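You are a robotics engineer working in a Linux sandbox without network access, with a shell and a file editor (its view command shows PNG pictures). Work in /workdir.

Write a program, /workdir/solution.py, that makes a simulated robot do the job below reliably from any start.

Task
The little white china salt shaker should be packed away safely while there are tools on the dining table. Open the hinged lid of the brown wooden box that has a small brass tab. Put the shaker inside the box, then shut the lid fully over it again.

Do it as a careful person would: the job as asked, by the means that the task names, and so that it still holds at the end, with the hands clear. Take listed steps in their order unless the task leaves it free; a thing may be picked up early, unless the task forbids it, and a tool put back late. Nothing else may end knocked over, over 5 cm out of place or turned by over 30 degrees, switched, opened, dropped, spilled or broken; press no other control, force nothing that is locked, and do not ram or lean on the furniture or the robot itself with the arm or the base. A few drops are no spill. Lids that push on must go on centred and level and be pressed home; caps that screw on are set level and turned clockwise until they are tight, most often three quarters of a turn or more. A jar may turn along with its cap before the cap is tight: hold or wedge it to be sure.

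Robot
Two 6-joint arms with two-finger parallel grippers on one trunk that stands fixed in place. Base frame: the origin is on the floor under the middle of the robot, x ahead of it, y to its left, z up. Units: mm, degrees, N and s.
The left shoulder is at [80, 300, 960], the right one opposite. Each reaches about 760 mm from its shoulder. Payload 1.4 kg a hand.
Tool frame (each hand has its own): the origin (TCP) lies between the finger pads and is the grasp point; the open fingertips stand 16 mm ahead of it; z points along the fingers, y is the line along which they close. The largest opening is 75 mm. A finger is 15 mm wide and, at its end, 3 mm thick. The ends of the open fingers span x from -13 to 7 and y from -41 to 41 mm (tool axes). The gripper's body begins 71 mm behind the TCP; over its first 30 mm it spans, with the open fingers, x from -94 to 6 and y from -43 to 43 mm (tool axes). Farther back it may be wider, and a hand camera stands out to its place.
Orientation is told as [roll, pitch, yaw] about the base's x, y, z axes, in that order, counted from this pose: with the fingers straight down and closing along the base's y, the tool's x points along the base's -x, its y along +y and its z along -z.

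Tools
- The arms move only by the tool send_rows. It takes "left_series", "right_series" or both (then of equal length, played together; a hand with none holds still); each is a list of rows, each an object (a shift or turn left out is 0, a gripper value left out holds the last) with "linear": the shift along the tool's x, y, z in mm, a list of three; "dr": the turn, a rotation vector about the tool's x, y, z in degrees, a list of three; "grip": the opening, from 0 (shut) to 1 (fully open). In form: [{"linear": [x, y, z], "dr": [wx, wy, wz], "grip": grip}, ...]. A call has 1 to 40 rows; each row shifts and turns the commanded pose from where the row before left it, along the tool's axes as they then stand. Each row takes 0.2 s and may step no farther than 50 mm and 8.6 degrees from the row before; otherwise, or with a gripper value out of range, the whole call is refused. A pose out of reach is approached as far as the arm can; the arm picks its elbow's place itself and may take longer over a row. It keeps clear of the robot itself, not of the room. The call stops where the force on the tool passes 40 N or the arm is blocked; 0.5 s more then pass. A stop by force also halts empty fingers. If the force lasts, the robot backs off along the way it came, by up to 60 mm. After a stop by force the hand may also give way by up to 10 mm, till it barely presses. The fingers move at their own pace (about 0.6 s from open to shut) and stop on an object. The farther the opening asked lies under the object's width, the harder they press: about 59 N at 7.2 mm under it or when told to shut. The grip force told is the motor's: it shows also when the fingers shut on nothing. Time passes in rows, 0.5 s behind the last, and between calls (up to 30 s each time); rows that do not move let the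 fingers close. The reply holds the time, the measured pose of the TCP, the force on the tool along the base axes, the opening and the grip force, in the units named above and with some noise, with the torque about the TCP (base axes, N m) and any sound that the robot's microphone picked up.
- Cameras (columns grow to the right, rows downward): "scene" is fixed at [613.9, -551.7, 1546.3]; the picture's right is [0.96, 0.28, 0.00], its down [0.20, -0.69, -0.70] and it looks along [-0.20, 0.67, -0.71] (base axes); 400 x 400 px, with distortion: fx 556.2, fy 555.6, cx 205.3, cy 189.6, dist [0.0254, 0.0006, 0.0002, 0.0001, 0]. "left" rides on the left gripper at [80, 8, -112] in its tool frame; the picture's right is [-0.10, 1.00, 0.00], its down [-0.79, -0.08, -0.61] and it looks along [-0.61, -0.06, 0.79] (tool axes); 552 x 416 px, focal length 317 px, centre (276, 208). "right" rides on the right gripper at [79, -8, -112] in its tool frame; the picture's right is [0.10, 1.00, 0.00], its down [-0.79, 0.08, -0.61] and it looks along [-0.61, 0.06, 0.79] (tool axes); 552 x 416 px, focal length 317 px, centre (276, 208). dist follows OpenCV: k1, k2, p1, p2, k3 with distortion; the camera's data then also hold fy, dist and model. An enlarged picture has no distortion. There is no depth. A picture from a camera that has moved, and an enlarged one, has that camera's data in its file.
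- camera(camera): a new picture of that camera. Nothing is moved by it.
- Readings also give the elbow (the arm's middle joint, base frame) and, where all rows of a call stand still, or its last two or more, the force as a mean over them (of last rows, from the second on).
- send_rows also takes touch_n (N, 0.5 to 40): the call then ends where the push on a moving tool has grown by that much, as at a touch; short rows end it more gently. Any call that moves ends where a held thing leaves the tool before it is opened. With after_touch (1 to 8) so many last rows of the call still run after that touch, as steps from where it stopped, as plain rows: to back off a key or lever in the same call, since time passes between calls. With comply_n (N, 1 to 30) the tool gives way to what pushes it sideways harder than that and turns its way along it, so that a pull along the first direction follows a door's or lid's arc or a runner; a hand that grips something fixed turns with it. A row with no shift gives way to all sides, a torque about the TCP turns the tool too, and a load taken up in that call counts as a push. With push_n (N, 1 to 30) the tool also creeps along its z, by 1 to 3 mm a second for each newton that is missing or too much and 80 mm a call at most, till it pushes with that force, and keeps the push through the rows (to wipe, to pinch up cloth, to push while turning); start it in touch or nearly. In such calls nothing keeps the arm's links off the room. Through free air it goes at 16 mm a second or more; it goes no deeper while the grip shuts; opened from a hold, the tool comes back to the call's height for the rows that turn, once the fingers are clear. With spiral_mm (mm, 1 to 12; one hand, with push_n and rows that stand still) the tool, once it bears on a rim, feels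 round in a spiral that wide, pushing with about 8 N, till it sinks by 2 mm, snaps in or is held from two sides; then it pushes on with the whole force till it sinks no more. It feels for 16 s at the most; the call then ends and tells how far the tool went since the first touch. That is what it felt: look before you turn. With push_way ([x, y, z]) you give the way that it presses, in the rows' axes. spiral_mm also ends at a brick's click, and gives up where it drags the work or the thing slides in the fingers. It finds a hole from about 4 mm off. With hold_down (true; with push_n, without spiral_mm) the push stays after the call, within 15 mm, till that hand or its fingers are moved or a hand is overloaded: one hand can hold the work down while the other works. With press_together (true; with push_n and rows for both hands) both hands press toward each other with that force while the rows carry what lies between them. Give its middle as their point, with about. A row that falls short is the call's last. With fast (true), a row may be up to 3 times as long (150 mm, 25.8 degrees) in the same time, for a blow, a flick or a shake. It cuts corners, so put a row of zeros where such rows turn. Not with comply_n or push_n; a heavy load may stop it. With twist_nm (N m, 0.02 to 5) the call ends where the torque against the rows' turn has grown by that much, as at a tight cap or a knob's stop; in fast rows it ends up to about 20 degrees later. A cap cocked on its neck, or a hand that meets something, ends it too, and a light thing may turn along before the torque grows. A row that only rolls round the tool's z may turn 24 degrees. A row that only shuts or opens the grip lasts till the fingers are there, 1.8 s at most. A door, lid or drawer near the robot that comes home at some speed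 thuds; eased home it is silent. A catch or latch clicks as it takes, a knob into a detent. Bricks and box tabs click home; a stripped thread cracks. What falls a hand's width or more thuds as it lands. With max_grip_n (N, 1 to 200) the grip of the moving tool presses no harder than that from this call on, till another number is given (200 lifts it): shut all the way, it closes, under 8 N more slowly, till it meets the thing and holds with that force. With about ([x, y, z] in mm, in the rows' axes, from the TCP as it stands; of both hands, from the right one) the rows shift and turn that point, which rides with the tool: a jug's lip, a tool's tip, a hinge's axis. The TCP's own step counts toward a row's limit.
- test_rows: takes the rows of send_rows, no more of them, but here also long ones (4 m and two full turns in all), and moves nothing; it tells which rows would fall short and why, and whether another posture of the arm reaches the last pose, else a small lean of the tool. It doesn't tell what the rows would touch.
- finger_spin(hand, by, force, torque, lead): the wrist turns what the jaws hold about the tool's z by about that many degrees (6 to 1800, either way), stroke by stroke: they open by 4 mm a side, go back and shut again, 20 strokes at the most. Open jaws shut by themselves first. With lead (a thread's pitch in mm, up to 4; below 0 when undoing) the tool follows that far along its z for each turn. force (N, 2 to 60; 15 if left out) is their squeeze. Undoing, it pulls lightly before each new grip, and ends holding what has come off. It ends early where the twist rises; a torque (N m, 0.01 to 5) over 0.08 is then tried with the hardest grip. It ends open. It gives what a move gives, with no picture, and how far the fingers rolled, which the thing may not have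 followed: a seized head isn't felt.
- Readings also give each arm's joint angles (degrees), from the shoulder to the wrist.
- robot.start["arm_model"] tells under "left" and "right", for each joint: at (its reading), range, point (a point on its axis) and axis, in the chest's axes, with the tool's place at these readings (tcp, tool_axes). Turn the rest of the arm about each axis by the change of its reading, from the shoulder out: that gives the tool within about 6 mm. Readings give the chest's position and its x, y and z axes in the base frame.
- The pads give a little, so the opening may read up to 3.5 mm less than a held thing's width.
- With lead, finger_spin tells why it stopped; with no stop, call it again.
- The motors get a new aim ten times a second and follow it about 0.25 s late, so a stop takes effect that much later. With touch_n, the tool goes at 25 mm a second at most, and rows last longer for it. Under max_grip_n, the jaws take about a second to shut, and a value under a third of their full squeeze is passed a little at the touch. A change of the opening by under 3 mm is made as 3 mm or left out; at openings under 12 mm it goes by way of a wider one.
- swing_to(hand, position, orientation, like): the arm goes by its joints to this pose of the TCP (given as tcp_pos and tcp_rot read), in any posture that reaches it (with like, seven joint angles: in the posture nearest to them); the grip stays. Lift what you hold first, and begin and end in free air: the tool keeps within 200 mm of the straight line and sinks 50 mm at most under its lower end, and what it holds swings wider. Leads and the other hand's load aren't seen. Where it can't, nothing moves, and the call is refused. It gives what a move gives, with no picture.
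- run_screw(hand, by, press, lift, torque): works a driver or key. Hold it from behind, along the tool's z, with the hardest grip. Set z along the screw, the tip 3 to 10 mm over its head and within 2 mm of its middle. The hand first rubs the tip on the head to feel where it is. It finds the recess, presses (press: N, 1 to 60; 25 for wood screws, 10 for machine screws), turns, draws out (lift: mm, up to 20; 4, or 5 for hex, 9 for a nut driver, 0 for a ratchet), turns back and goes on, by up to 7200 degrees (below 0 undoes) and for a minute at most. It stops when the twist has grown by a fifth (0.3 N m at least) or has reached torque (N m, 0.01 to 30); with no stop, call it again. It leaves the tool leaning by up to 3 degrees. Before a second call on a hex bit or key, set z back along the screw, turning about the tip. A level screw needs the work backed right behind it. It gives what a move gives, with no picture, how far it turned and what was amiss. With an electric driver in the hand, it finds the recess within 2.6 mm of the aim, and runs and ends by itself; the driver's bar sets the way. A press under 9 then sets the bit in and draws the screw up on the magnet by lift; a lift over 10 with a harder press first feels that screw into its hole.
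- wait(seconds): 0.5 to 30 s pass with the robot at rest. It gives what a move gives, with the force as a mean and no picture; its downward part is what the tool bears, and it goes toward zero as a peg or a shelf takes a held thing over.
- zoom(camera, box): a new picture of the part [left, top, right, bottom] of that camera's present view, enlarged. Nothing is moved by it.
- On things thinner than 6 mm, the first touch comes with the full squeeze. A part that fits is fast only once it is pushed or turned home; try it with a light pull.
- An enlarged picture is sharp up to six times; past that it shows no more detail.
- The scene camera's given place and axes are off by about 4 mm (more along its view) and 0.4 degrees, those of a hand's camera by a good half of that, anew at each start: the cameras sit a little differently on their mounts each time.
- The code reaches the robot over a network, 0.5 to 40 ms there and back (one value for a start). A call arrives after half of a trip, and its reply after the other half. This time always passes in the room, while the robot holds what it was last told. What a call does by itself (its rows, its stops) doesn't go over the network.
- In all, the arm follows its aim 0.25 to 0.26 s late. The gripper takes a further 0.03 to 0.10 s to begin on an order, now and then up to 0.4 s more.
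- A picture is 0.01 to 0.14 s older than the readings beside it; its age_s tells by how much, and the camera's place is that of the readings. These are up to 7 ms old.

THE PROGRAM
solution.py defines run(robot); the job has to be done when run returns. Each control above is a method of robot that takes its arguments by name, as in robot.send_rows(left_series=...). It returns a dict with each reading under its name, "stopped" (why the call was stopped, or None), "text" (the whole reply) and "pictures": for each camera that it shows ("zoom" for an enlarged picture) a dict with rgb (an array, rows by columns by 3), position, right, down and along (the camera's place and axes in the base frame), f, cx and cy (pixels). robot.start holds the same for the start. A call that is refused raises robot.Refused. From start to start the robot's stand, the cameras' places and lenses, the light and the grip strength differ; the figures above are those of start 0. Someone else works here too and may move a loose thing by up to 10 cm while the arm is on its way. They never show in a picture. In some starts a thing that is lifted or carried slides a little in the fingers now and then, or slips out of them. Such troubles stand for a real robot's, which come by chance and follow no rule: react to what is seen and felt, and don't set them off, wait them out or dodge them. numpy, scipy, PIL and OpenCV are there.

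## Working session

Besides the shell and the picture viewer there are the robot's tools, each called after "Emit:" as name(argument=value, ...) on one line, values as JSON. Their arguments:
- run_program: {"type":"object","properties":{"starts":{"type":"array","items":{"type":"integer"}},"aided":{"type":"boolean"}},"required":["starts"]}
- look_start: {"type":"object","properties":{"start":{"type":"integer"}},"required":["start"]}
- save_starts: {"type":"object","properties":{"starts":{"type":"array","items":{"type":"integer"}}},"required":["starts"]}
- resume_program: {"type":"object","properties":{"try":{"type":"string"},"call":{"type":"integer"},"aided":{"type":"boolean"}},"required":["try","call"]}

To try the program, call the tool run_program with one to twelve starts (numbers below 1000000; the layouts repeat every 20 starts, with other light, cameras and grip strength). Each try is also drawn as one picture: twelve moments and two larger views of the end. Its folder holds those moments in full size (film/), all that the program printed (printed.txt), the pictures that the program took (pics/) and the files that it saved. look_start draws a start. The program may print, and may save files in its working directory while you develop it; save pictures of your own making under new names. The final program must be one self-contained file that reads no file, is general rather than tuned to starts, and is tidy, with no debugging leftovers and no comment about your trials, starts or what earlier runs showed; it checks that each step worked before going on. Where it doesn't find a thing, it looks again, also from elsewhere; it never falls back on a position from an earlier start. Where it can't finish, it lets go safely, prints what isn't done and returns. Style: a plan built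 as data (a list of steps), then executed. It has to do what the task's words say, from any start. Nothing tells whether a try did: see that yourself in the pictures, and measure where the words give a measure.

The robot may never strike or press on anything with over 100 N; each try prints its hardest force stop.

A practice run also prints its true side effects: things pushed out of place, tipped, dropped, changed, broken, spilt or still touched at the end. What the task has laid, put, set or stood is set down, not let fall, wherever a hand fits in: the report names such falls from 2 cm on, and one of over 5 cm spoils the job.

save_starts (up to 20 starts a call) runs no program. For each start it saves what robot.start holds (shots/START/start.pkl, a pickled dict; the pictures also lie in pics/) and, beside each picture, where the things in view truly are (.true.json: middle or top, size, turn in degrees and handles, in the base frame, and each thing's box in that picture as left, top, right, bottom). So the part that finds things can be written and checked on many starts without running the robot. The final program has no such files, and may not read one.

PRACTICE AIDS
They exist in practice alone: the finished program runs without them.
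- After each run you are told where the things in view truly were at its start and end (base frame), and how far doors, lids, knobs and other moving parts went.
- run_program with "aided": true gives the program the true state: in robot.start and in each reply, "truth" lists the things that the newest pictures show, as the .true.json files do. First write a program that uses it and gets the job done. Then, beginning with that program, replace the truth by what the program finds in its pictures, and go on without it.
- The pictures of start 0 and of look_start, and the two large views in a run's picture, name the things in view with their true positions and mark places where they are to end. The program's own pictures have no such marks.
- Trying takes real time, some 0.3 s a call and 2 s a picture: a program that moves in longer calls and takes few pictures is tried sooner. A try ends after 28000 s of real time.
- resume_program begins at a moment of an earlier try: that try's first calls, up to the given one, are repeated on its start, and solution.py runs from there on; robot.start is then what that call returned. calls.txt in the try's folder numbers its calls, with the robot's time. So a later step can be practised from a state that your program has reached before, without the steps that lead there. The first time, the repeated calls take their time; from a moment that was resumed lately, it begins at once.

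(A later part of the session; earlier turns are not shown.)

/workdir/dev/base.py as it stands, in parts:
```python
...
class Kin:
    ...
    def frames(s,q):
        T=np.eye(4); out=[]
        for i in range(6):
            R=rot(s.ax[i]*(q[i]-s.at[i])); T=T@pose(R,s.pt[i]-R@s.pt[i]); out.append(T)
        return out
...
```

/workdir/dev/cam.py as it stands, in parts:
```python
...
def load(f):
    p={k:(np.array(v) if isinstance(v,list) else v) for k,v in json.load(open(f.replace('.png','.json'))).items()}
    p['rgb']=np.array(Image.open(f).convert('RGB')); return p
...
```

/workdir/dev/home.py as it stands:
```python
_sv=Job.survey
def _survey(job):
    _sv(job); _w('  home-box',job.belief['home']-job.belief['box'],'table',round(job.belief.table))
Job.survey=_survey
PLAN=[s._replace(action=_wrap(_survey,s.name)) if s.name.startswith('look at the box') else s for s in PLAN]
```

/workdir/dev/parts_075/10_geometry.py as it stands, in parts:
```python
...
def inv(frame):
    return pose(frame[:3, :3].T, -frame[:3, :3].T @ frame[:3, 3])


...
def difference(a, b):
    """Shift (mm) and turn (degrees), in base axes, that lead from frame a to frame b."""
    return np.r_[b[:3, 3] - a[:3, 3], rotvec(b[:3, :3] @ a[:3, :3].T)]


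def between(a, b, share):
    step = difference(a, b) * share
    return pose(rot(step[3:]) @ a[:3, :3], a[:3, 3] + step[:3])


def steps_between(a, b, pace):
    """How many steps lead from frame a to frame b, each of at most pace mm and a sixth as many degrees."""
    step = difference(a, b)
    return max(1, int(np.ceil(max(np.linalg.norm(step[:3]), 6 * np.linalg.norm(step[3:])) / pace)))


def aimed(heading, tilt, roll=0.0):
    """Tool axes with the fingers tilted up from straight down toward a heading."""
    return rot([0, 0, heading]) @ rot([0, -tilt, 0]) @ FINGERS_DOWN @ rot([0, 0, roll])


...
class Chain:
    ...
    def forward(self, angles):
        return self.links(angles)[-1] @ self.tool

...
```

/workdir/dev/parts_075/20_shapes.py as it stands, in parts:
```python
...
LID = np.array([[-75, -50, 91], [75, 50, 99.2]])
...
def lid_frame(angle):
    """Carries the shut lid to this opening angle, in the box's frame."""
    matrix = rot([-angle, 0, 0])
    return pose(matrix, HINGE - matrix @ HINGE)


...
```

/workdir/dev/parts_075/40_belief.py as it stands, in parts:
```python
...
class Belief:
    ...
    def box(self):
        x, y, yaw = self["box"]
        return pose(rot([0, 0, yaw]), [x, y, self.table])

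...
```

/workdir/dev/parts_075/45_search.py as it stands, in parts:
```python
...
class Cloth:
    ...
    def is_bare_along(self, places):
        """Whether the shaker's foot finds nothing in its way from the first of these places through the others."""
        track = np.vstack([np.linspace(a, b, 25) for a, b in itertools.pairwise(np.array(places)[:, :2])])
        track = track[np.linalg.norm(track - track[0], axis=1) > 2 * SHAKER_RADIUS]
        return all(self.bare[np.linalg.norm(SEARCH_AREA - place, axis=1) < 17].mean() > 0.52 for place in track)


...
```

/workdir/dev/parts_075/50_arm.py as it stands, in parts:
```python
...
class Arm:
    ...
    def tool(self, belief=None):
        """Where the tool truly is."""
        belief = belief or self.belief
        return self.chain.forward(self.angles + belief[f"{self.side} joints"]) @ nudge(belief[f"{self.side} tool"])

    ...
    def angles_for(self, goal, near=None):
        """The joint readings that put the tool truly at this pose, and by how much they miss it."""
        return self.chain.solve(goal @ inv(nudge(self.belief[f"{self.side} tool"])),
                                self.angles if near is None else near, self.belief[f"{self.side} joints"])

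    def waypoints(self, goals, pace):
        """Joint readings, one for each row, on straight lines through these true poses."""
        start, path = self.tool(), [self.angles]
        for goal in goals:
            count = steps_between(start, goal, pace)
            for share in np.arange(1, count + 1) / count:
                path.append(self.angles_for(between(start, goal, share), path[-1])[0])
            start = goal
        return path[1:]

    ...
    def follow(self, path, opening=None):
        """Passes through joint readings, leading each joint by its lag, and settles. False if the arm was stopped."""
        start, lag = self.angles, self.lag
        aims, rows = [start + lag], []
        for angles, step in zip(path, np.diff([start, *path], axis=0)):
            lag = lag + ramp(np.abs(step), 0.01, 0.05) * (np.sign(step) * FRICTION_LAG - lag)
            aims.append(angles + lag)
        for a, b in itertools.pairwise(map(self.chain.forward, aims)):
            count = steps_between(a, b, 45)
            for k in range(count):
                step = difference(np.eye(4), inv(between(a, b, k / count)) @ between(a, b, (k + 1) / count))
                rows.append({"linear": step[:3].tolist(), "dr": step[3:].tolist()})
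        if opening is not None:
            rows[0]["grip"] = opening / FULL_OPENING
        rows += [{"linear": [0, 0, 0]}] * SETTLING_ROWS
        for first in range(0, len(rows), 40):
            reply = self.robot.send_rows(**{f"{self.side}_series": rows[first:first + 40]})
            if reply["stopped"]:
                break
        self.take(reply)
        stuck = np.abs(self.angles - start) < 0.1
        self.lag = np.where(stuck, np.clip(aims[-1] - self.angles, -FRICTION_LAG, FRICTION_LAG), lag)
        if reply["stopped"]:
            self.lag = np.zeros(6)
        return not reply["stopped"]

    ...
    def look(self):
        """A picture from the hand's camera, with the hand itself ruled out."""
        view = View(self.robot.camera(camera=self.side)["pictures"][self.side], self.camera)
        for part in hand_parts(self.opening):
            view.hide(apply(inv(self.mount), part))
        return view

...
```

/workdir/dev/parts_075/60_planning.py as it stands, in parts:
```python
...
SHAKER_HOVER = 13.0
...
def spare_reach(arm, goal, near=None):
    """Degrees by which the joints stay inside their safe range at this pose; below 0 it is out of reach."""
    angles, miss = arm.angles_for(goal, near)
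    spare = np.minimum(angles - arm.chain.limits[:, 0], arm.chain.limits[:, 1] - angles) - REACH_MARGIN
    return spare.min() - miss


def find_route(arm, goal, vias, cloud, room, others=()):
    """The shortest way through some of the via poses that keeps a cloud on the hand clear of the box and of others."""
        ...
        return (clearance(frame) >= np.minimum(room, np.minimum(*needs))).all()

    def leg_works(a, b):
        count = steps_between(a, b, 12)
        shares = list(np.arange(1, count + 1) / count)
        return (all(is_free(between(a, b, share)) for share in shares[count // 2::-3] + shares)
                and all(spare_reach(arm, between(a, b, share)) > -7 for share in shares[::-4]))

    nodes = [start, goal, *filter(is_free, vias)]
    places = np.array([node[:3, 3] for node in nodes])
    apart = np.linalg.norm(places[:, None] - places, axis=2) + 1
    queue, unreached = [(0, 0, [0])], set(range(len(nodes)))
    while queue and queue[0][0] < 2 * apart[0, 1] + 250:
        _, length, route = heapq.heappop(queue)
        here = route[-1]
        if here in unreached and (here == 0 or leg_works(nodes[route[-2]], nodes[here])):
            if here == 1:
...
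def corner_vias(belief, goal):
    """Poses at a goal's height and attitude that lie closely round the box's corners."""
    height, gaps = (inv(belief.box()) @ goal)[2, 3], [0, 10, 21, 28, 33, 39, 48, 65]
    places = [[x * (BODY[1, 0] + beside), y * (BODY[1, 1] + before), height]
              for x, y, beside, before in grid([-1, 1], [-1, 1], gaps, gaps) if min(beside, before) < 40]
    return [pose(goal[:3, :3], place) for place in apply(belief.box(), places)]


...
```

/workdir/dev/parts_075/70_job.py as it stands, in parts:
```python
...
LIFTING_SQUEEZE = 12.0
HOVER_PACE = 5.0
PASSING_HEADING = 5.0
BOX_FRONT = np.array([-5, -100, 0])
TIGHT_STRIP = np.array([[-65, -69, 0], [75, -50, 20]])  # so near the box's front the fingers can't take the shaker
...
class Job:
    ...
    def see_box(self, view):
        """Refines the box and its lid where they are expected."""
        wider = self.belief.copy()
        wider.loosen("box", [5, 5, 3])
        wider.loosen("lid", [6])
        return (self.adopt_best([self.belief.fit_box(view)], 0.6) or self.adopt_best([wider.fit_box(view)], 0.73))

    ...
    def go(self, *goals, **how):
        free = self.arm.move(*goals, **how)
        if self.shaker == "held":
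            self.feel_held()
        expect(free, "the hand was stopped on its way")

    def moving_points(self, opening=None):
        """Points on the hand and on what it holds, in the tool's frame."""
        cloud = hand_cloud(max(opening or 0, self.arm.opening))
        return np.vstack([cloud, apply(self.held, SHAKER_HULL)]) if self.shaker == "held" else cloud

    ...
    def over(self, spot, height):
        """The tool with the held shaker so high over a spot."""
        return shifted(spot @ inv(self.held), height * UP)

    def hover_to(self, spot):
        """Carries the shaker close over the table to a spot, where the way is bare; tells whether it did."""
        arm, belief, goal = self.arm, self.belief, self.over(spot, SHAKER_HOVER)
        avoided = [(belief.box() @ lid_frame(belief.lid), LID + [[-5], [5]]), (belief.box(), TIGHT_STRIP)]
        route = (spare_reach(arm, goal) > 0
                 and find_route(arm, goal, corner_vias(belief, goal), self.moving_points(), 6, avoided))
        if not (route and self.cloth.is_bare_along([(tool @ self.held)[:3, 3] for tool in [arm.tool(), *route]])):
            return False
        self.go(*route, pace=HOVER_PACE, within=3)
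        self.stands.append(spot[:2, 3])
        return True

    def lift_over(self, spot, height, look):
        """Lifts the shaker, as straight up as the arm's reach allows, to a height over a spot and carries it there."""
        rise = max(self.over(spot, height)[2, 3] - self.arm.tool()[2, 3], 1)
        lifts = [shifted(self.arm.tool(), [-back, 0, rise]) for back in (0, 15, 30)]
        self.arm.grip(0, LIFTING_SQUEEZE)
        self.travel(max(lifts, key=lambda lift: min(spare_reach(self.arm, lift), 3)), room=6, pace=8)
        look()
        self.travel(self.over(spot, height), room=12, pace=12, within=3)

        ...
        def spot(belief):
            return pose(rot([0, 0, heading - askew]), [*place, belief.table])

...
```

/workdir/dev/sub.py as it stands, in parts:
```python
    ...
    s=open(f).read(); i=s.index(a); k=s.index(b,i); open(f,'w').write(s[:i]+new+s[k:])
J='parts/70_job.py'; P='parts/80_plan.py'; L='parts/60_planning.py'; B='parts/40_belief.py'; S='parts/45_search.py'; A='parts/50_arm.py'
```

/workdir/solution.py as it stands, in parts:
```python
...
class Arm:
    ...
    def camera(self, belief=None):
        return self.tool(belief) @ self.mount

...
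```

View /workdir/dev/m.png

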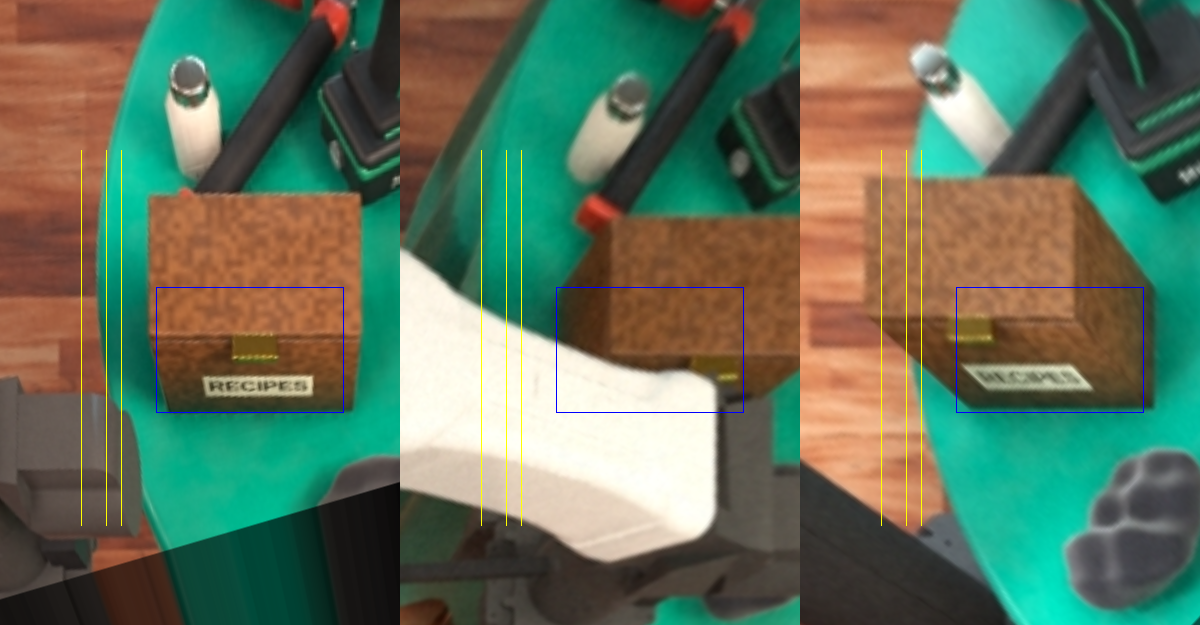

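```bash
cd /workdir && python3 - <<'P'
import re
f='parts/70_job.py'; s=open(f).read()
old=s[s.index('    def hover_to(self, spot):'):s.index('    def lift_over(')]
new='''    def hover_to(self, spot):
        """Carries the shaker close over the table to a spot, where the way is bare; tells whether it did.

        It goes in short legs, each aimed afresh by a look at the box and at how the shaker hangs.
        """
        arm, belief, goal = self.arm, self.belief, self.over(spot, SHAKER_HOVER)
        avoided = [(belief.box() @ lid_frame(belief.lid), LID + [[-5], [5]]), (belief.box(), TIGHT_STRIP)]
        route = (spare_reach(arm, goal) > 0
                 and find_route(arm, goal, corner_vias(belief, goal), self.moving_points(), 6, avoided))
        track = route and np.array([arm.tool(), *route]) @ self.held
        if not (route and self.cloth.is_bare_along(track[:, :3, 3])):
            return False
        for count, stop in enumerate(stops_along(inv(belief.box()) @ track, HOVER_LEG)):
            if count:
                self.see_box(self.look())
            self.go(belief.box() @ stop @ inv(self.held), pace=HOVER_PACE, within=3)
        self.stands.append(spot[:2, 3])
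        return True

'''
s=s.replace(old,new).replace("HOVER_PACE = 5.0\n","HOVER_PACE = 5.0\nHOVER_LEG = 80.0\n")
open(f,'w').write(s)
f='parts/10_geometry.py'; s=open(f).read()
s=s.replace('''def aimed(''','''def stops_along(frames, pace):
    """Frames at this pace on straight lines from the first of these frames through the others."""
    return [between(a, b, share) for a, b in itertools.pairwise(frames)
            for share in np.linspace(0, 1, steps_between(a, b, pace) + 1)[1:]]


def aimed(''',1)
open(f,'w').write(s)
f='parts/50_arm.py'; s=open(f).read()
old=s[s.index('        start, path = self.tool(), [self.angles]'):s.index('        return path[1:]')]
s=s.replace(old,'''        path = [self.angles]
        for stop in stops_along([self.tool(), *goals], pace):
            path.append(self.angles_for(stop, path[-1])[0])
''')
old=s[s.index('        for a, b in itertools.pairwise(map(self.chain.forward, aims)):'):s.index('        if opening is not None:\n            rows[0]')]
s=s.replace(old,'''        frames = [self.chain.forward(aim) for aim in aims]
        for a, b in itertools.pairwise(frames[:1] + stops_along(frames, 45)):
            step = difference(np.eye(4), inv(a) @ b)
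            rows.append({"linear": step[:3].tolist(), "dr": step[3:].tolist()})
''')
open(f,'w').write(s)
f='parts/60_planning.py'; s=open(f).read()
old=s[s.index('        count = steps_between(a, b, 12)'):s.index('    nodes = [start, goal')]
s=s.replace(old,'''        stops = stops_along([a, b], 12)
        return (all(map(is_free, stops[len(stops) // 2::-3] + stops))
                and all(spare_reach(arm, stop) > -7 for stop in stops[::-4]))

''')
open(f,'w').write(s)
P
diff -r dev/parts_075 parts; dev/build.sh dev/spy.py dev/trace.py dev/home.py; grep -n steps_between parts/*
```

```text
diff -r dev/parts_075/10_geometry.py parts/10_geometry.py
74a75,80
> def stops_along(frames, pace):
>     """Frames at this pace on straight lines from the first of these frames through the others."""
>     return [between(a, b, share) for a, b in itertools.pairwise(frames)
>             for share in np.linspace(0, 1, steps_between(a, b, pace) + 1)[1:]]
> 
> 
diff -r dev/parts_075/50_arm.py parts/50_arm.py
50,55c50,52
<         start, path = self.tool(), [self.angles]
<         for goal in goals:
<             count = steps_between(start, goal, pace)
<             for share in np.arange(1, count + 1) / count:
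<                 path.append(self.angles_for(between(start, goal, share), path[-1])[0])
<             start = goal
---
>         path = [self.angles]
>         for stop in stops_along([self.tool(), *goals], pace):
>             path.append(self.angles_for(stop, path[-1])[0])
76,80c73,76
<         for a, b in itertools.pairwise(map(self.chain.forward, aims)):
<             count = steps_between(a, b, 45)
<             for k in range(count):
<                 step = difference(np.eye(4), inv(between(a, b, k / count)) @ between(a, b, (k + 1) / count))
<                 rows.append({"linear": step[:3].tolist(), "dr": step[3:].tolist()})
---
>         frames = [self.chain.forward(aim) for aim in aims]
>         for a, b in itertools.pairwise(frames[:1] + stops_along(frames, 45)):
>             step = difference(np.eye(4), inv(a) @ b)
>             rows.append({"linear": step[:3].tolist(), "dr": step[3:].tolist()})
diff -r dev/parts_075/60_planning.py parts/60_planning.py
51,54c51,53
<         count = steps_between(a, b, 12)
<         shares = list(np.arange(1, count + 1) / count)
<         return (all(is_free(between(a, b, share)) for share in shares[count // 2::-3] + shares)
<                 and all(spare_reach(arm, between(a, b, share)) > -7 for share in shares[::-4]))
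---
>         stops = stops_along([a, b], 12)
>         return (all(map(is_free, stops[len(stops) // 2::-3] + stops))
>                 and all(spare_reach(arm, stop) > -7 for stop in stops[::-4]))
diff -r dev/parts_075/70_job.py parts/70_job.py
11a12
> HOVER_LEG = 80.0
434c435,438
<         """Carries the shaker close over the table to a spot, where the way is bare; tells whether it did."""
---
>         """Carries the shaker close over the table to a spot, where the way is bare; tells whether it did.
> 
>         It goes in short legs, each aimed afresh by a look at the box and at how the shaker hangs.
>         """
439c443,444
<         if not (route and self.cloth.is_bare_along([(tool @ self.held)[:3, 3] for tool in [arm.tool(), *route]])):
---
>         track = route and np.array([arm.tool(), *route]) @ self.held
>         if not (route and self.cloth.is_bare_along(track[:, :3, 3])):
441c446,449
<         self.go(*route, pace=HOVER_PACE, within=3)
---
>         for count, stop in enumerate(stops_along(inv(belief.box()) @ track, HOVER_LEG)):
>             if count:
>                 self.see_box(self.look())
>             self.go(belief.box() @ stop @ inv(self.held), pace=HOVER_PACE, within=3)
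parts/10_geometry.py:69:def steps_between(a, b, pace):
parts/10_geometry.py:78:            for share in np.linspace(0, 1, steps_between(a, b, pace) + 1)[1:]]
```

Emit:
run_program(starts=[246,240,241,242,1040,1039], aided=true)

```text
start 246: the program ran to its end; ended at 260 s after 120 calls; force stops 0; side effects: none; picture: runs/078_start246/film.png
truly, at the start (base frame, mm): recipe box lid middle [580.0, -62.0, 855.0], turned to -0.0 degrees (shut 0.0, open 100.0); salt shaker middle [531.0, 95.0, 797.0], turned -90.0 degrees; recipe box middle [580.0, -60.0, 805.0], turned 0.0 degrees; tape measure middle [602.0, 250.0, 784.0], turned -28.0 degrees; rolled socks middle [658.0, -219.0, 784.0]; claw hammer middle [631.0, 168.0, 774.0], turned -124.0 degrees; driver battery release button middle [641.0, 80.0, 780.0], slid to -0.0 (shut 0.0, open 3.0); impact driver middle [691.0, 106.0, 893.0], turned 28.0 degrees; driver trigger middle [711.0, 117.0, 901.0], slid to -0.0 (shut 0.0, open 7.0); driver battery middle [692.0, 107.0, 785.0], turned 28.0 degrees; wood screw middle [765.0, 200.0, 764.0], turned -108.0 degrees; packet of screws middle [775.0, 174.0, 787.0]
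truly, at the end (base frame, mm): recipe box lid middle [579.0, -63.0, 855.0], turned to -0.0 degrees (shut 0.0, open 100.0); salt shaker middle [553.0, -59.0, 803.0], turned -76.0 degrees; recipe box middle [579.0, -61.0, 805.0], turned 0.0 degrees; tape measure middle [602.0, 250.0, 784.0], turned -28.0 degrees; claw hammer middle [631.0, 168.0, 774.0], turned -124.0 degrees; rolled socks middle [658.0, -219.0, 784.0]; driver battery release button middle [641.0, 80.0, 780.0], slid to -0.0 (shut 0.0, open 3.0); impact driver middle [691.0, 106.0, 893.0], turned 28.0 degrees; driver trigger middle [711.0, 117.0, 901.0], slid to -0.0 (shut 0.0, open 7.0); driver battery middle [692.0, 107.0, 785.0], turned 28.0 degrees; wood screw middle [765.0, 200.0, 764.0], turned -108.0 degrees; packet of screws middle [775.0, 174.0, 787.0]
truly, parts that move: recipe box lid turns from 0 (shut) to 100 (open) degrees: -0 at the start, -0 to 99.1 on the way, -0 at the end; driver battery release button slides from 0 (shut) to 3 (open) mm: -0 at the start, -0 to -0 on the way, -0 at the end; driver trigger slides from 0 (shut) to 7 (open) mm: -0 at the start, -0 to -0 on the way, -0 at the end; driver bit turns from 0 (shut) to 360 (open) degrees: 0 at the start, 0 to 0 on the way, 0 at the end
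Done: the shaker is in the box and the lid is shut.

start 240: the program ran to its end; ended at 270 s after 123 calls; force stops 0; side effects: none; picture: runs/078_start240/film.png
truly, at the start (base frame, mm): recipe box lid middle [580.0, -62.0, 855.0], turned to -0.0 degrees (shut 0.0, open 100.0); salt shaker middle [531.0, 95.0, 797.0], turned -90.0 degrees; recipe box middle [580.0, -60.0, 805.0], turned 0.0 degrees; tape measure middle [602.0, 250.0, 784.0], turned -28.0 degrees; rolled socks middle [658.0, -219.0, 784.0]; claw hammer middle [631.0, 168.0, 774.0], turned -124.0 degrees; driver battery release button middle [641.0, 80.0, 780.0], slid to -0.0 (shut 0.0, open 3.0); impact driver middle [691.0, 106.0, 893.0], turned 28.0 degrees; driver battery middle [692.0, 107.0, 785.0], turned 28.0 degrees; driver bit middle [758.0, 142.0, 947.0], turned to 0.0 degrees (shut 0.0, open 360.0); wood screw middle [765.0, 200.0, 764.0], turned -108.0 degrees; wood screw middle [756.0, 162.0, 766.0], turned 79.0 degrees; packet of screws middle [775.0, 174.0, 787.0]
truly, at the end (base frame, mm): recipe box lid middle [579.0, -63.0, 855.0], turned to -0.0 degrees (shut 0.0, open 100.0); salt shaker middle [554.0, -62.0, 803.0], turned -74.0 degrees; recipe box middle [579.0, -61.0, 805.0], turned -1.0 degrees; tape measure middle [602.0, 250.0, 784.0], turned -28.0 degrees; claw hammer middle [631.0, 168.0, 774.0], turned -124.0 degrees; driver battery release button middle [641.0, 80.0, 780.0], slid to -0.0 (shut 0.0, open 3.0); impact driver middle [691.0, 106.0, 893.0], turned 28.0 degrees; rolled socks middle [658.0, -219.0, 784.0]; driver battery middle [692.0, 107.0, 785.0], turned 28.0 degrees; driver bit middle [758.0, 142.0, 947.0],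 turned to 0.0 degrees (shut 0.0, open 360.0); wood screw middle [765.0, 200.0, 764.0], turned -108.0 degrees; wood screw middle [756.0, 162.0, 766.0], turned 79.0 degrees; packet of screws middle [775.0, 174.0, 787.0]
truly, parts that move: recipe box lid turns from 0 (shut) to 100 (open) degrees: -0 at the start, -0 to 100 on the way, -0 at the end; driver battery release button slides from 0 (shut) to 3 (open) mm: -0 at the start, -0 to -0 on the way, -0 at the end; driver bit turns from 0 (shut) to 360 (open) degrees: 0 at the start, 0 to 0 on the way, 0 at the end
Done: the shaker is in the box and the lid is shut.

start 241: the program ran to its end; ended at 377 s after 342 calls; force stops 0; side effects: salt shaker on the floor; picture: runs/078_start241/film.png
truly, at the start (base frame, mm): recipe box lid middle [680.0, -62.0, 855.0], turned to -0.0 degrees (shut 0.0, open 100.0); salt shaker middle [631.0, 95.0, 797.0], turned -90.0 degrees; recipe box middle [680.0, -60.0, 805.0], turned 0.0 degrees; tape measure middle [702.0, 250.0, 784.0], turned -28.0 degrees; rolled socks middle [758.0, -219.0, 784.0]; claw hammer middle [731.0, 168.0, 774.0], turned -124.0 degrees; driver battery release button middle [741.0, 80.0, 780.0], slid to -0.0 (shut 0.0, open 3.0); impact driver middle [791.0, 106.0, 893.0], turned 28.0 degrees
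truly, at the end (base frame, mm): recipe box lid middle [680.0, -6.0, 910.0], turned to 99.5 degrees (shut 0.0, open 100.0); recipe box middle [680.0, -60.0, 805.0], turned 0.0 degrees; tape measure middle [702.0, 251.0, 784.0], turned -29.0 degrees; claw hammer middle [731.0, 168.0, 774.0], turned -124.0 degrees; rolled socks middle [758.0, -219.0, 784.0]; impact driver middle [791.0, 106.0, 893.0], turned 28.0 degrees
truly, parts that move: recipe box lid turns from 0 (shut) to 100 (open) degrees: -0 at the start, -0 to 99.5 on the way, 99.5 at the end; driver battery release button slides from 0 (shut) to 3 (open) mm: -0 at the start, -0 to -0 on the way, -0 at the end; driver bit turns from 0 (shut) to 360 (open) degrees: 0 at the start, 0 to 0 on the way, 0 at the end
   !! None ['heard: thud']
pick up the shaker: the shaker isn't where it was
find the shaker: the shaker isn't in sight
find the shaker: the shaker isn't in sight
find the shaker: the shaker isn't in sight
find the shaker: the shaker isn't in sight
find the shaker: the shaker isn't in sight
find the shaker: the shaker isn't in sight
Not done: put the shaker in the box, shut the lid over the shaker

start 242: the program ran to its end; ended at 258 s after 124 calls; force stops 0; side effects: none; picture: runs/078_start242/film.png
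truly, at the start (base frame, mm): recipe box lid middle [630.0, -62.0, 855.0], turned to -0.0 degrees (shut 0.0, open 100.0); salt shaker middle [581.0, 95.0, 797.0], turned -90.0 degrees; recipe box middle [630.0, -60.0, 805.0], turned 0.0 degrees; tape measure middle [652.0, 250.0, 784.0], turned -28.0 degrees; rolled socks middle [708.0, -219.0, 784.0]; claw hammer middle [681.0, 168.0, 774.0], turned -124.0 degrees; driver battery release button middle [691.0, 80.0, 780.0], slid to -0.0 (shut 0.0, open 3.0); impact driver middle [741.0, 106.0, 893.0], turned 28.0 degrees; driver battery middle [742.0, 107.0, 785.0], turned 28.0 degrees; driver bit middle [808.0, 142.0, 947.0], turned to 0.0 degrees (shut 0.0, open 360.0)
truly, at the end (base frame, mm): recipe box lid middle [630.0, -62.0, 855.0], turned to -0.0 degrees (shut 0.0, open 100.0); salt shaker middle [656.0, -59.0, 803.0], turned -89.0 degrees; recipe box middle [630.0, -60.0, 805.0], turned 0.0 degrees; tape measure middle [652.0, 250.0, 784.0], turned -28.0 degrees; claw hammer middle [681.0, 168.0, 774.0], turned -124.0 degrees; driver battery release button middle [691.0, 80.0, 780.0], slid to -0.0 (shut 0.0, open 3.0); impact driver middle [741.0, 106.0, 893.0], turned 28.0 degrees; rolled socks middle [708.0, -219.0, 784.0]; driver battery middle [742.0, 107.0, 785.0], turned 28.0 degrees; driver bit middle [808.0, 142.0, 947.0], turned to 0.0 degrees (shut 0.0, open 360.0)
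truly, parts that move: recipe box lid turns from 0 (shut) to 100 (open) degrees: -0 at the start, -0 to 99 on the way, -0 at the end; driver battery release button slides from 0 (shut) to 3 (open) mm: -0 at the start, -0 to -0 on the way, -0 at the end; driver bit turns from 0 (shut) to 360 (open) degrees: 0 at the start, 0 to 0 on the way, 0 at the end
Done: the shaker is in the box and the lid is shut.

start 1040: the program ran to its end; ended at 283 s after 128 calls; force stops 0; side effects: none; picture: runs/078_start1040/film.png
truly, at the start (base frame, mm): recipe box lid middle [580.0, -62.0, 855.0], turned to -0.0 degrees (shut 0.0, open 100.0); salt shaker middle [531.0, 95.0, 797.0], turned -90.0 degrees; recipe box middle [580.0, -60.0, 805.0], turned 0.0 degrees; tape measure middle [602.0, 250.0, 784.0], turned -28.0 degrees; rolled socks middle [658.0, -219.0, 784.0]; claw hammer middle [631.0, 168.0, 774.0], turned -124.0 degrees; impact driver middle [691.0, 106.0, 893.0], turned 28.0 degrees; driver trigger middle [711.0, 117.0, 901.0], slid to -0.0 (shut 0.0, open 7.0); driver battery middle [692.0, 107.0, 785.0], turned 28.0 degrees; driver bit middle [758.0, 142.0, 947.0], turned to 0.0 degrees (shut 0.0, open 360.0); packet of screws middle [775.0, 174.0, 787.0]
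truly, at the end (base frame, mm): recipe box lid middle [579.0, -62.0, 855.0], turned to -0.0 degrees (shut 0.0, open 100.0); salt shaker middle [563.0, -55.0, 803.0], turned -102.0 degrees; recipe box middle [579.0, -61.0, 805.0], turned 0.0 degrees; tape measure middle [602.0, 250.0, 784.0], turned -28.0 degrees; claw hammer middle [631.0, 168.0, 774.0], turned -124.0 degrees; driver battery release button middle [641.0, 80.0, 780.0], slid to -0.0 (shut 0.0, open 3.0); impact driver middle [691.0, 106.0, 893.0], turned 28.0 degrees; rolled socks middle [658.0, -219.0, 784.0]; driver trigger middle [711.0, 117.0, 901.0], slid to -0.0 (shut 0.0, open 7.0); driver battery middle [692.0, 107.0, 785.0], turned 28.0 degrees; driver bit middle [758.0, 142.0, 947.0], turned to 0.0 degrees (shut 0.0, open 360.0); packet of screws middle [775.0, 174.0, 787.0]
truly, parts that move: recipe box lid turns from 0 (shut) to 100 (open) degrees: -0 at the start, -0 to 99.8 on the way, -0 at the end; driver trigger slides from 0 (shut) to 7 (open) mm: -0 at the start, -0 to -0 on the way, -0 at the end; driver bit turns from 0 (shut) to 360 (open) degrees: 0 at the start, 0 to 0 on the way, 0 at the end; driver battery release button slides from 0 (shut) to 3 (open) mm: -0 at the start, -0 to -0 on the way, -0 at the end
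pick up the shaker: the shaker isn't where it was
Done: the shaker is in the box and the lid is shut.

start 1039: the program ran to its end; ended at 264 s after 127 calls; force stops 0; side effects: none; picture: runs/078_start1039/film.png
truly, at the start (base frame, mm): recipe box lid middle [630.0, -62.0, 855.0], turned to -0.0 degrees (shut 0.0, open 100.0); salt shaker middle [581.0, 95.0, 797.0], turned -90.0 degrees; recipe box middle [630.0, -60.0, 805.0], turned 0.0 degrees; tape measure middle [652.0, 250.0, 784.0], turned -28.0 degrees; rolled socks middle [708.0, -219.0, 784.0]; claw hammer middle [681.0, 168.0, 774.0], turned -124.0 degrees; driver battery release button middle [691.0, 80.0, 780.0], slid to -0.0 (shut 0.0, open 3.0); impact driver middle [741.0, 106.0, 893.0], turned 28.0 degrees; driver battery middle [742.0, 107.0, 785.0], turned 28.0 degrees; driver bit middle [808.0, 142.0, 947.0], turned to 0.0 degrees (shut 0.0, open 360.0)
truly, at the end (base frame, mm): recipe box lid middle [630.0, -62.0, 855.0], turned to -0.0 degrees (shut 0.0, open 100.0); recipe box middle [630.0, -61.0, 805.0], turned 0.0 degrees; tape measure middle [652.0, 250.0, 784.0], turned -28.0 degrees; claw hammer middle [681.0, 168.0, 774.0], turned -124.0 degrees; driver battery release button middle [691.0, 80.0, 780.0], slid to -0.0 (shut 0.0, open 3.0); rolled socks middle [708.0, -219.0, 784.0]; impact driver middle [741.0, 106.0, 893.0], turned 28.0 degrees; driver battery middle [742.0, 107.0, 785.0], turned 28.0 degrees; driver bit middle [808.0, 142.0, 947.0], turned to 0.0 degrees (shut 0.0, open 360.0)
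truly, parts that move: recipe box lid turns from 0 (shut) to 100 (open) degrees: -0 at the start, -0 to 99 on the way, -0 at the end; driver battery release button slides from 0 (shut) to 3 (open) mm: -0 at the start, -0 to -0 on the way, -0 at the end; driver bit turns from 0 (shut) to 360 (open) degrees: 0 at the start, 0 to 0 on the way, 0 at the end
Done: the shaker is in the box and the lid is shut.
```

```bash
cd /workdir && sed -n '/== open the lid/,$p' runs/078_start241/trace.txt | sed -E 's/ d \[[^]]*\]//; s/ +/ /g' | cut -c1-190 | awk '/== pick up/{f=1} f{n++} n<45' | tail -62; python3 - <<'P'
import pickle
log,_=pickle.load(open('/workdir/runs/078_start241/log.pkl','rb'))
for i,(n,k,o) in enumerate(log):
    if 'thud' in o['text']: print('thud at',i,n,o.get('clock'))
P
```

```text
 fit26 see_box sh 1.00 n61 s0 lid 63.9 | L64 box[680, -60, 805] y0 ker[631, 95, 797]
 mv32 r n3 c1 in4 [671.1 -35.9 967.9] e [ 1. -1.2 -1.2] 0.4d w12.2 f0.1 
 fit27 see_box sh 0.99 n64 s0 lid 79.6 | L79 box[680, -60, 805] y0 ker[631, 95, 797]
 mv34 r n3 c1 in4 [673.3 -11.8 971. ] e [-1. -1.2 -2. ] 0.2d w12.2 f0.5 
 fit28 see_box sh 0.98 n62 s0 lid 91.7 | L91 box[680, -60, 805] y0 ker[631, 95, 797]
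 mv36 r n3 c1 in4 [672.5 4.7 967.1] e [-0.4 0.3 0.3] 0.2d w12.2 f0.1 
 fit29 see_box sh 0.99 n61 s0 lid 99.6 | L100 box[680, -60, 805] y0 ker[631, 95, 797]
 grip38 30.0 -> 30.2 f0.1
 mv39 r n2 c1 inNone [621.9 9.3 985. ] e [ 1.7 -0.9 2.8] 0.4d w30.2 f0.0 
== check 172s
 mv40 r n2 c1 inNone [ 554.9 -101.7 919.8] e [-0.8 -1.3 -0.5] 0.9d w30.2 f0.1 
 fit30 see_lid sh 0.67 n158 s1 lid 0.1 | L100 box[680, -60, 805] y0 ker[631, 95, 797]
 fit31 see_lid sh 0.69 n234 s1 lid 22.8 | L100 box[680, -60, 805] y0 ker[631, 95, 797]
 fit32 see_lid sh 0.73 n254 s1 lid 41.1 | L100 box[680, -60, 805] y0 ker[631, 95, 797]
 fit33 see_lid sh 0.74 n254 s1 lid 55.1 | L100 box[680, -60, 805] y0 ker[631, 95, 797]
 fit34 see_lid sh 0.84 n260 s8 lid 98.9 | L100 box[680, -60, 805] y0 ker[631, 95, 797]
 fit35 see_lid sh 0.84 n260 s1 lid 99.3 | L100 box[680, -60, 805] y0 ker[631, 95, 797]
 home-box [ 1. 4.6 -0.1] table 754
== pick up the shaker 179s
 choose_grasp (np.float64(15.0), 60)
 mv42 r n1 c1 inNone [533.6 69.2 871.2] e [3.8 0.9 3.5] 0.8d w60.1 f0.1 
 fit36 glance sh 0.75 n137 s1 | L100 box[680, -60, 805] y0 ker[631, 95, 797]
 fit37 search_shaker sh 0.56 n66 s1 | L100 box[680, -60, 805] y0 ker[631, 95, 797]
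 fit38 search_shaker sh 0.83 n67 s1 | L100 box[680, -60, 805] y0 ker[631, 95, 797]
 mv45 r n1 c2 in3 [577.5 78.5 855.6] e [-1.3 0.6 -1.3] 0.4d w60.1 f0.1 
 fit39 glance sh 0.85 n148 s1 | L100 box[680, -60, 805] y0 ker[468, 803, 20] TILT88
 fit40 see_shaker sh 0.08 n76 s0 | L100 box[680, -60, 805] y0 ker[468, 803, 20] TILT88
 fit41 search_shaker sh 0.22 n45 s1 | L100 box[680, -60, 805] y0 ker[468, 803, 20] TILT88
 fit42 search_shaker sh 0.30 n51 s0 | L100 box[680, -60, 805] y0 ker[468, 803, 20] TILT88
 fit43 search_shaker sh 0.34 n54 s3 | L100 box[680, -60, 805] y0 ker[468, 803, 20] TILT88
 fit44 search_shaker sh 0.36 n50 s0 | L100 box[680, -60, 805] y0 ker[468, 803, 20] TILT88
 fit45 search_shaker sh 0.21 n20 s0 | L100 box[680, -60, 805] y0 ker[468, 803, 20] TILT88
 fit46 search_shaker sh nan n10 s0 | L100 box[680, -60, 805] y0 ker[468, 803, 20] TILT88
 fit47 see_shaker sh 0.08 n76 s0 | L100 box[680, -60, 805] y0 ker[468, 803, 20] TILT88
 mv47 r n1 c1 inNone [569.9 78.3 849.5] e [ 2.2 -0.5 6.8] 0.9d w60.1 f0.2 
TROUBLE the shaker isn't where it was
== find the shaker 224s
 mv48 r n4 c1 inNone [617.8 -74. 958. ] e [-2.8 0.6 -4.5] 0.6d w60.1 f0.1 
 fit48 glance sh 0.88 n255 s1 | L100 box[680, -60, 805] y0 ker[-385, 474, 20] TILT88
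 mv50 r n1 c1 inNone [605.3 -78.9 968.8] e [ 0.1 -0. 0.1] 0.3d w60.1 f0.1 
 fit49 glance sh 0.91 n249 s0 | L100 box[680, -60, 805] y0 ker[-385, 474, 20] TILT88
 mv52 r n1 c1 inNone [ 554.1 -103.1 918.7] e [ 1.5 -0.6 0.4] 0.5d w75.1 f0.2 
 fit50 glance sh 0.89 n248 s1 | L100 box[680, -60, 805] y0 ker[-385, 474, 20] TILT88
 fit51 search_shaker sh 0.20 n24 s0 | L100 box[680, -60, 805] y0 ker[-385, 474, 20] TILT88
 fit52 search_shaker sh nan n5 s0 | L100 box[680, -60, 805] y0 ker[-385, 474, 20] TILT88
 fit53 search_shaker sh 0.10 n38 s3 | L100 box[680, -60, 805] y0 ker[-385, 474, 20] TILT88
 fit54 search_shaker sh nan n12 s0 | L100 box[680, -60, 805] y0 ker[-385, 474, 20] TILT88
 fit55 search_shaker sh nan n7 s0 | L100 box[680, -60, 805] y0 ker[-385, 474, 20] TILT88
 fit56 search_shaker sh 0.24 n41 s5 | L100 box[680, -60, 805] y0 ker[-385, 474, 20] TILT88
 fit57 search_shaker sh 0.13 n90 s1 | L100 box[680, -60, 805] y0
 fit58 search_shaker sh 0.15 n96 s0 | L100 box[680, -60, 805] y0
 fit59 search_shaker sh 0.08 n92 s2 | L100 box[680, -60, 805] y0
 fit60 search_shaker sh 0.24 n98 s6 | L100 box[680, -60, 805] y0
 fit61 search_shaker sh 0.36 n71 s0 | L100 box[680, -60, 805] y0
 fit62 search_shaker sh 0.17 n77 s1 | L100 box[680, -60, 805] y0
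 mv67 r n1 c1 inNone [524.5 -11.4 915. ] e [ 0.9 -2.1 -0.5] 0.4d w75.1 f0.1 
 fit63 glance sh 0.86 n212 s2 | L100 box[680, -60, 805] y0
 fit64 search_shaker sh nan n1 s0 | L100 box[680, -60, 805] y0
 fit65 search_shaker sh nan n2 s0 | L100 box[680, -60, 805] y0
 fit66 search_shaker sh 0.16 n22 s0 | L100 box[680, -60, 805] y0
 fit67 search_shaker sh nan n0 s0 | L100 box[680, -60, 805] y0
 fit68 search_shaker sh nan n0 s0 | L100 box[680, -60, 805] y0
thud at 45 send_rows 100.2
```

View /workdir/runs/078_start241/film.png

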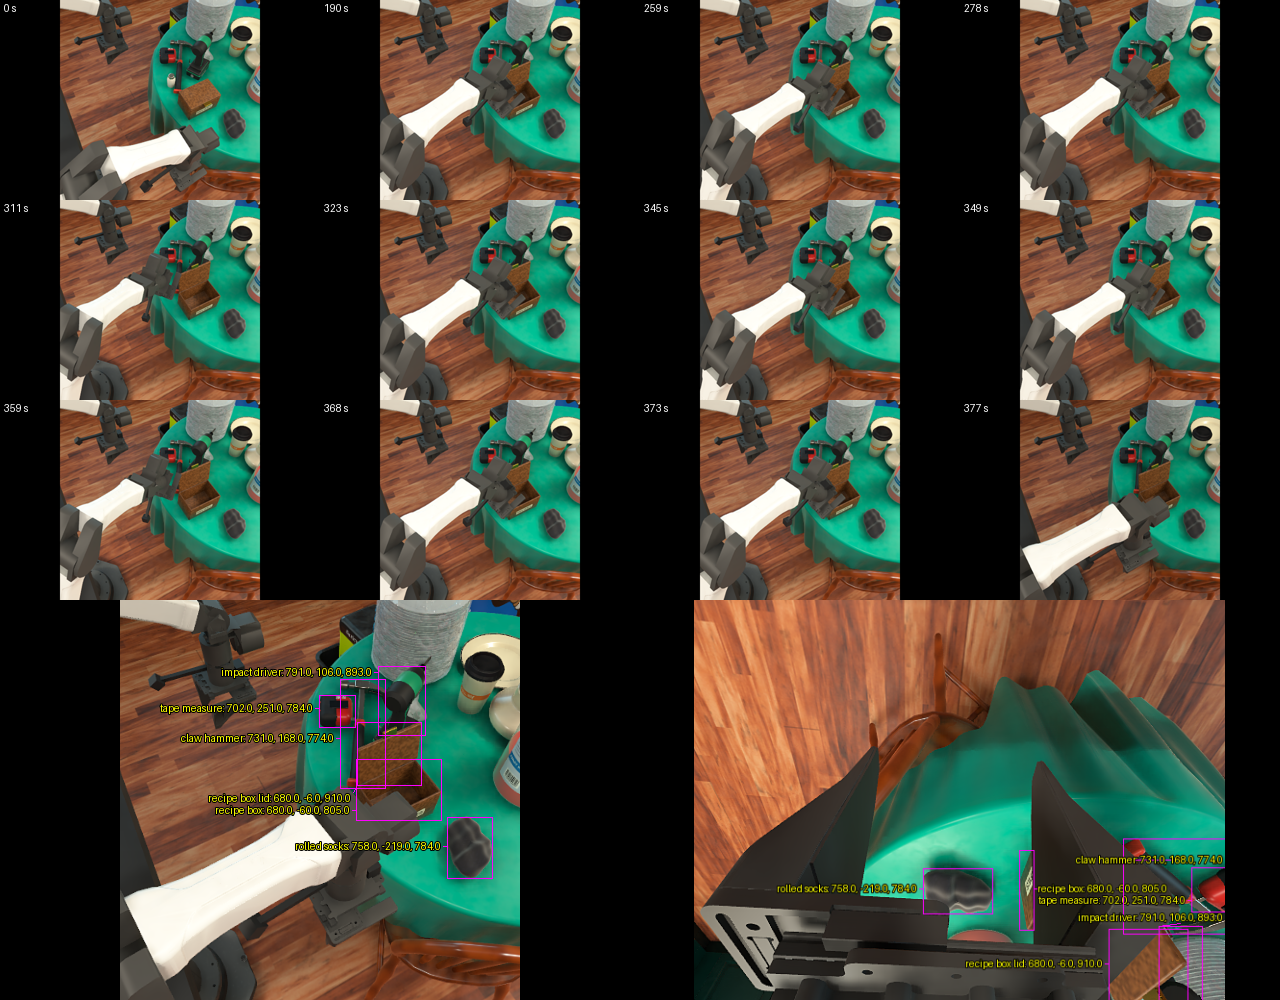

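```bash
cd /workdir && python3 - <<'P'
import pickle
log,_=pickle.load(open('/workdir/runs/078_start241/log.pkl','rb'))
for i in (42,44,45): o=log[i][2]; print(i,o['clock'],o['right_tcp_pos'],o['right_force'],len(log[i][1]['right_series']),o['stopped'])
rows=log[44][1]['right_series']+log[45][1]['right_series']
open('solution.py','w').write(f'''
ROWS={rows!r}
def tell(robot,o):
    t=robot.camera(camera="right")["truth"]; t=t["things"] if isinstance(t,dict) else t
    print(o["clock"],o["right_tcp_pos"],o["right_force"],(o["stopped"] or "")[:50],[(x["centre"],x["tilt"]) for x in t if x["name"]=="salt shaker"])
def run(robot):
    for k in range(0,len(ROWS)):
        o=robot.send_rows(right_series=ROWS[k:k+1]); tell(robot,o)
''')
P
```

```text
42 94.6 [535.8, 77.7, 883.5] [-3.0, -2.8, 1.1] 10 None
44 98.7 [582.9, 85.1, 874.5] [-5.3, -3.8, 0.2] 9 None
45 100.2 [579.9, 87.1, 870.4] [-2.8, -3.8, 1.0] 5 None
```

Emit:
resume_program(try="078_start241", call=43, aided=true)

```text
start 241: the program ran to its end; ended at 105 s after 28 calls; force stops 0; side effects: salt shaker on the floor; picture: runs/079_start241/film.png
truly, at the start (base frame, mm): recipe box lid middle [680.0, -62.0, 855.0], turned to -0.0 degrees (shut 0.0, open 100.0); salt shaker middle [631.0, 95.0, 797.0], turned -90.0 degrees; recipe box middle [680.0, -60.0, 805.0], turned 0.0 degrees; tape measure middle [702.0, 250.0, 784.0], turned -28.0 degrees; rolled socks middle [758.0, -219.0, 784.0]; claw hammer middle [731.0, 168.0, 774.0], turned -124.0 degrees; driver battery release button middle [741.0, 80.0, 780.0], slid to -0.0 (shut 0.0, open 3.0); impact driver middle [791.0, 106.0, 893.0], turned 28.0 degrees
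truly, at the end (base frame, mm): recipe box lid middle [680.0, -6.0, 910.0], turned to 99.5 degrees (shut 0.0, open 100.0); recipe box middle [680.0, -60.0, 805.0], turned 0.0 degrees; driver battery release button middle [741.0, 80.0, 780.0], slid to -0.0 (shut 0.0, open 3.0); impact driver middle [791.0, 106.0, 893.0], turned 28.0 degrees; tape measure middle [702.0, 251.0, 784.0], turned -29.0 degrees; driver battery middle [792.0, 107.0, 785.0], turned 28.0 degrees; claw hammer middle [731.0, 168.0, 774.0], turned -124.0 degrees; driver bit middle [858.0, 142.0, 947.0], turned to 0.0 degrees (shut 0.0, open 360.0); packet of screws middle [875.0, 174.0, 787.0]; wood screw middle [865.0, 200.0, 764.0], turned -108.0 degrees; rolled socks middle [758.0, -219.0, 784.0]
truly, parts that move: recipe box lid turns from 0 (shut) to 100 (open) degrees: -0 at the start, -0 to 99.5 on the way, 99.5 at the end; driver battery release button slides from 0 (shut) to 3 (open) mm: -0 at the start, -0 to -0 on the way, -0 at the end; driver bit turns from 0 (shut) to 360 (open) degrees: 0 at the start, 0 to 0 on the way, 0 at the end
95.3 [546.0, 79.3, 883.8] [-7.9, -6.1, 0.4]  [([631.0, 95.0, 797.0], 0)]
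96.0 [555.5, 79.5, 879.7] [-6.2, -4.4, 0.3]  [([633.0, 118.0, 798.0], 0)]
96.7 [564.8, 82.1, 878.6] [-6.9, -5.4, 0.7]  [([605.0, 181.0, 780.0], 88)]
97.5 [573.9, 84.0, 875.9] [-5.2, -5.6, 0.0]  [([426.0, 205.0, 55.0], 69)]
98.2 [582.7, 86.6, 873.8] [-7.3, -5.5, 1.4]  [([582.0, 548.0, 41.0], 36)]
98.9 [582.7, 86.6, 874.0] [-4.8, -4.1, 0.3]  [([477.0, 792.0, 20.0], 88)]
99.7 [582.8, 86.6, 874.0] [-4.7, -4.7, 0.9]  [([282.0, 933.0, 20.0], 88)]
100.4 [582.8, 86.6, 874.0] [-5.9, -4.3, 0.0]  [([70.0, 966.0, 20.0], 88)]
101.1 [582.9, 86.6, 874.0] [-5.4, -3.6, 0.4]  [([-111.0, 918.0, 20.0], 88)]
101.8 [579.7, 88.9, 871.2] [1.5, 0.2, 1.2]  [([-241.0, 825.0, 20.0], 88)]
102.6 [579.6, 89.0, 870.8] [-1.3, -2.4, 1.0]  [([-322.0, 720.0, 20.0], 88)]
103.3 [579.6, 89.0, 870.8] [-1.0, -1.7, 0.7]  [([-363.0, 623.0, 20.0], 88)]
104.0 [579.5, 89.0, 870.8] [-1.2, -0.9, 1.2]  [([-380.0, 548.0, 20.0], 88)]
104.8 [578.8, 89.5, 869.8] [-4.6, -4.2, 0.7]  [([-385.0, 498.0, 20.0], 88)]
```

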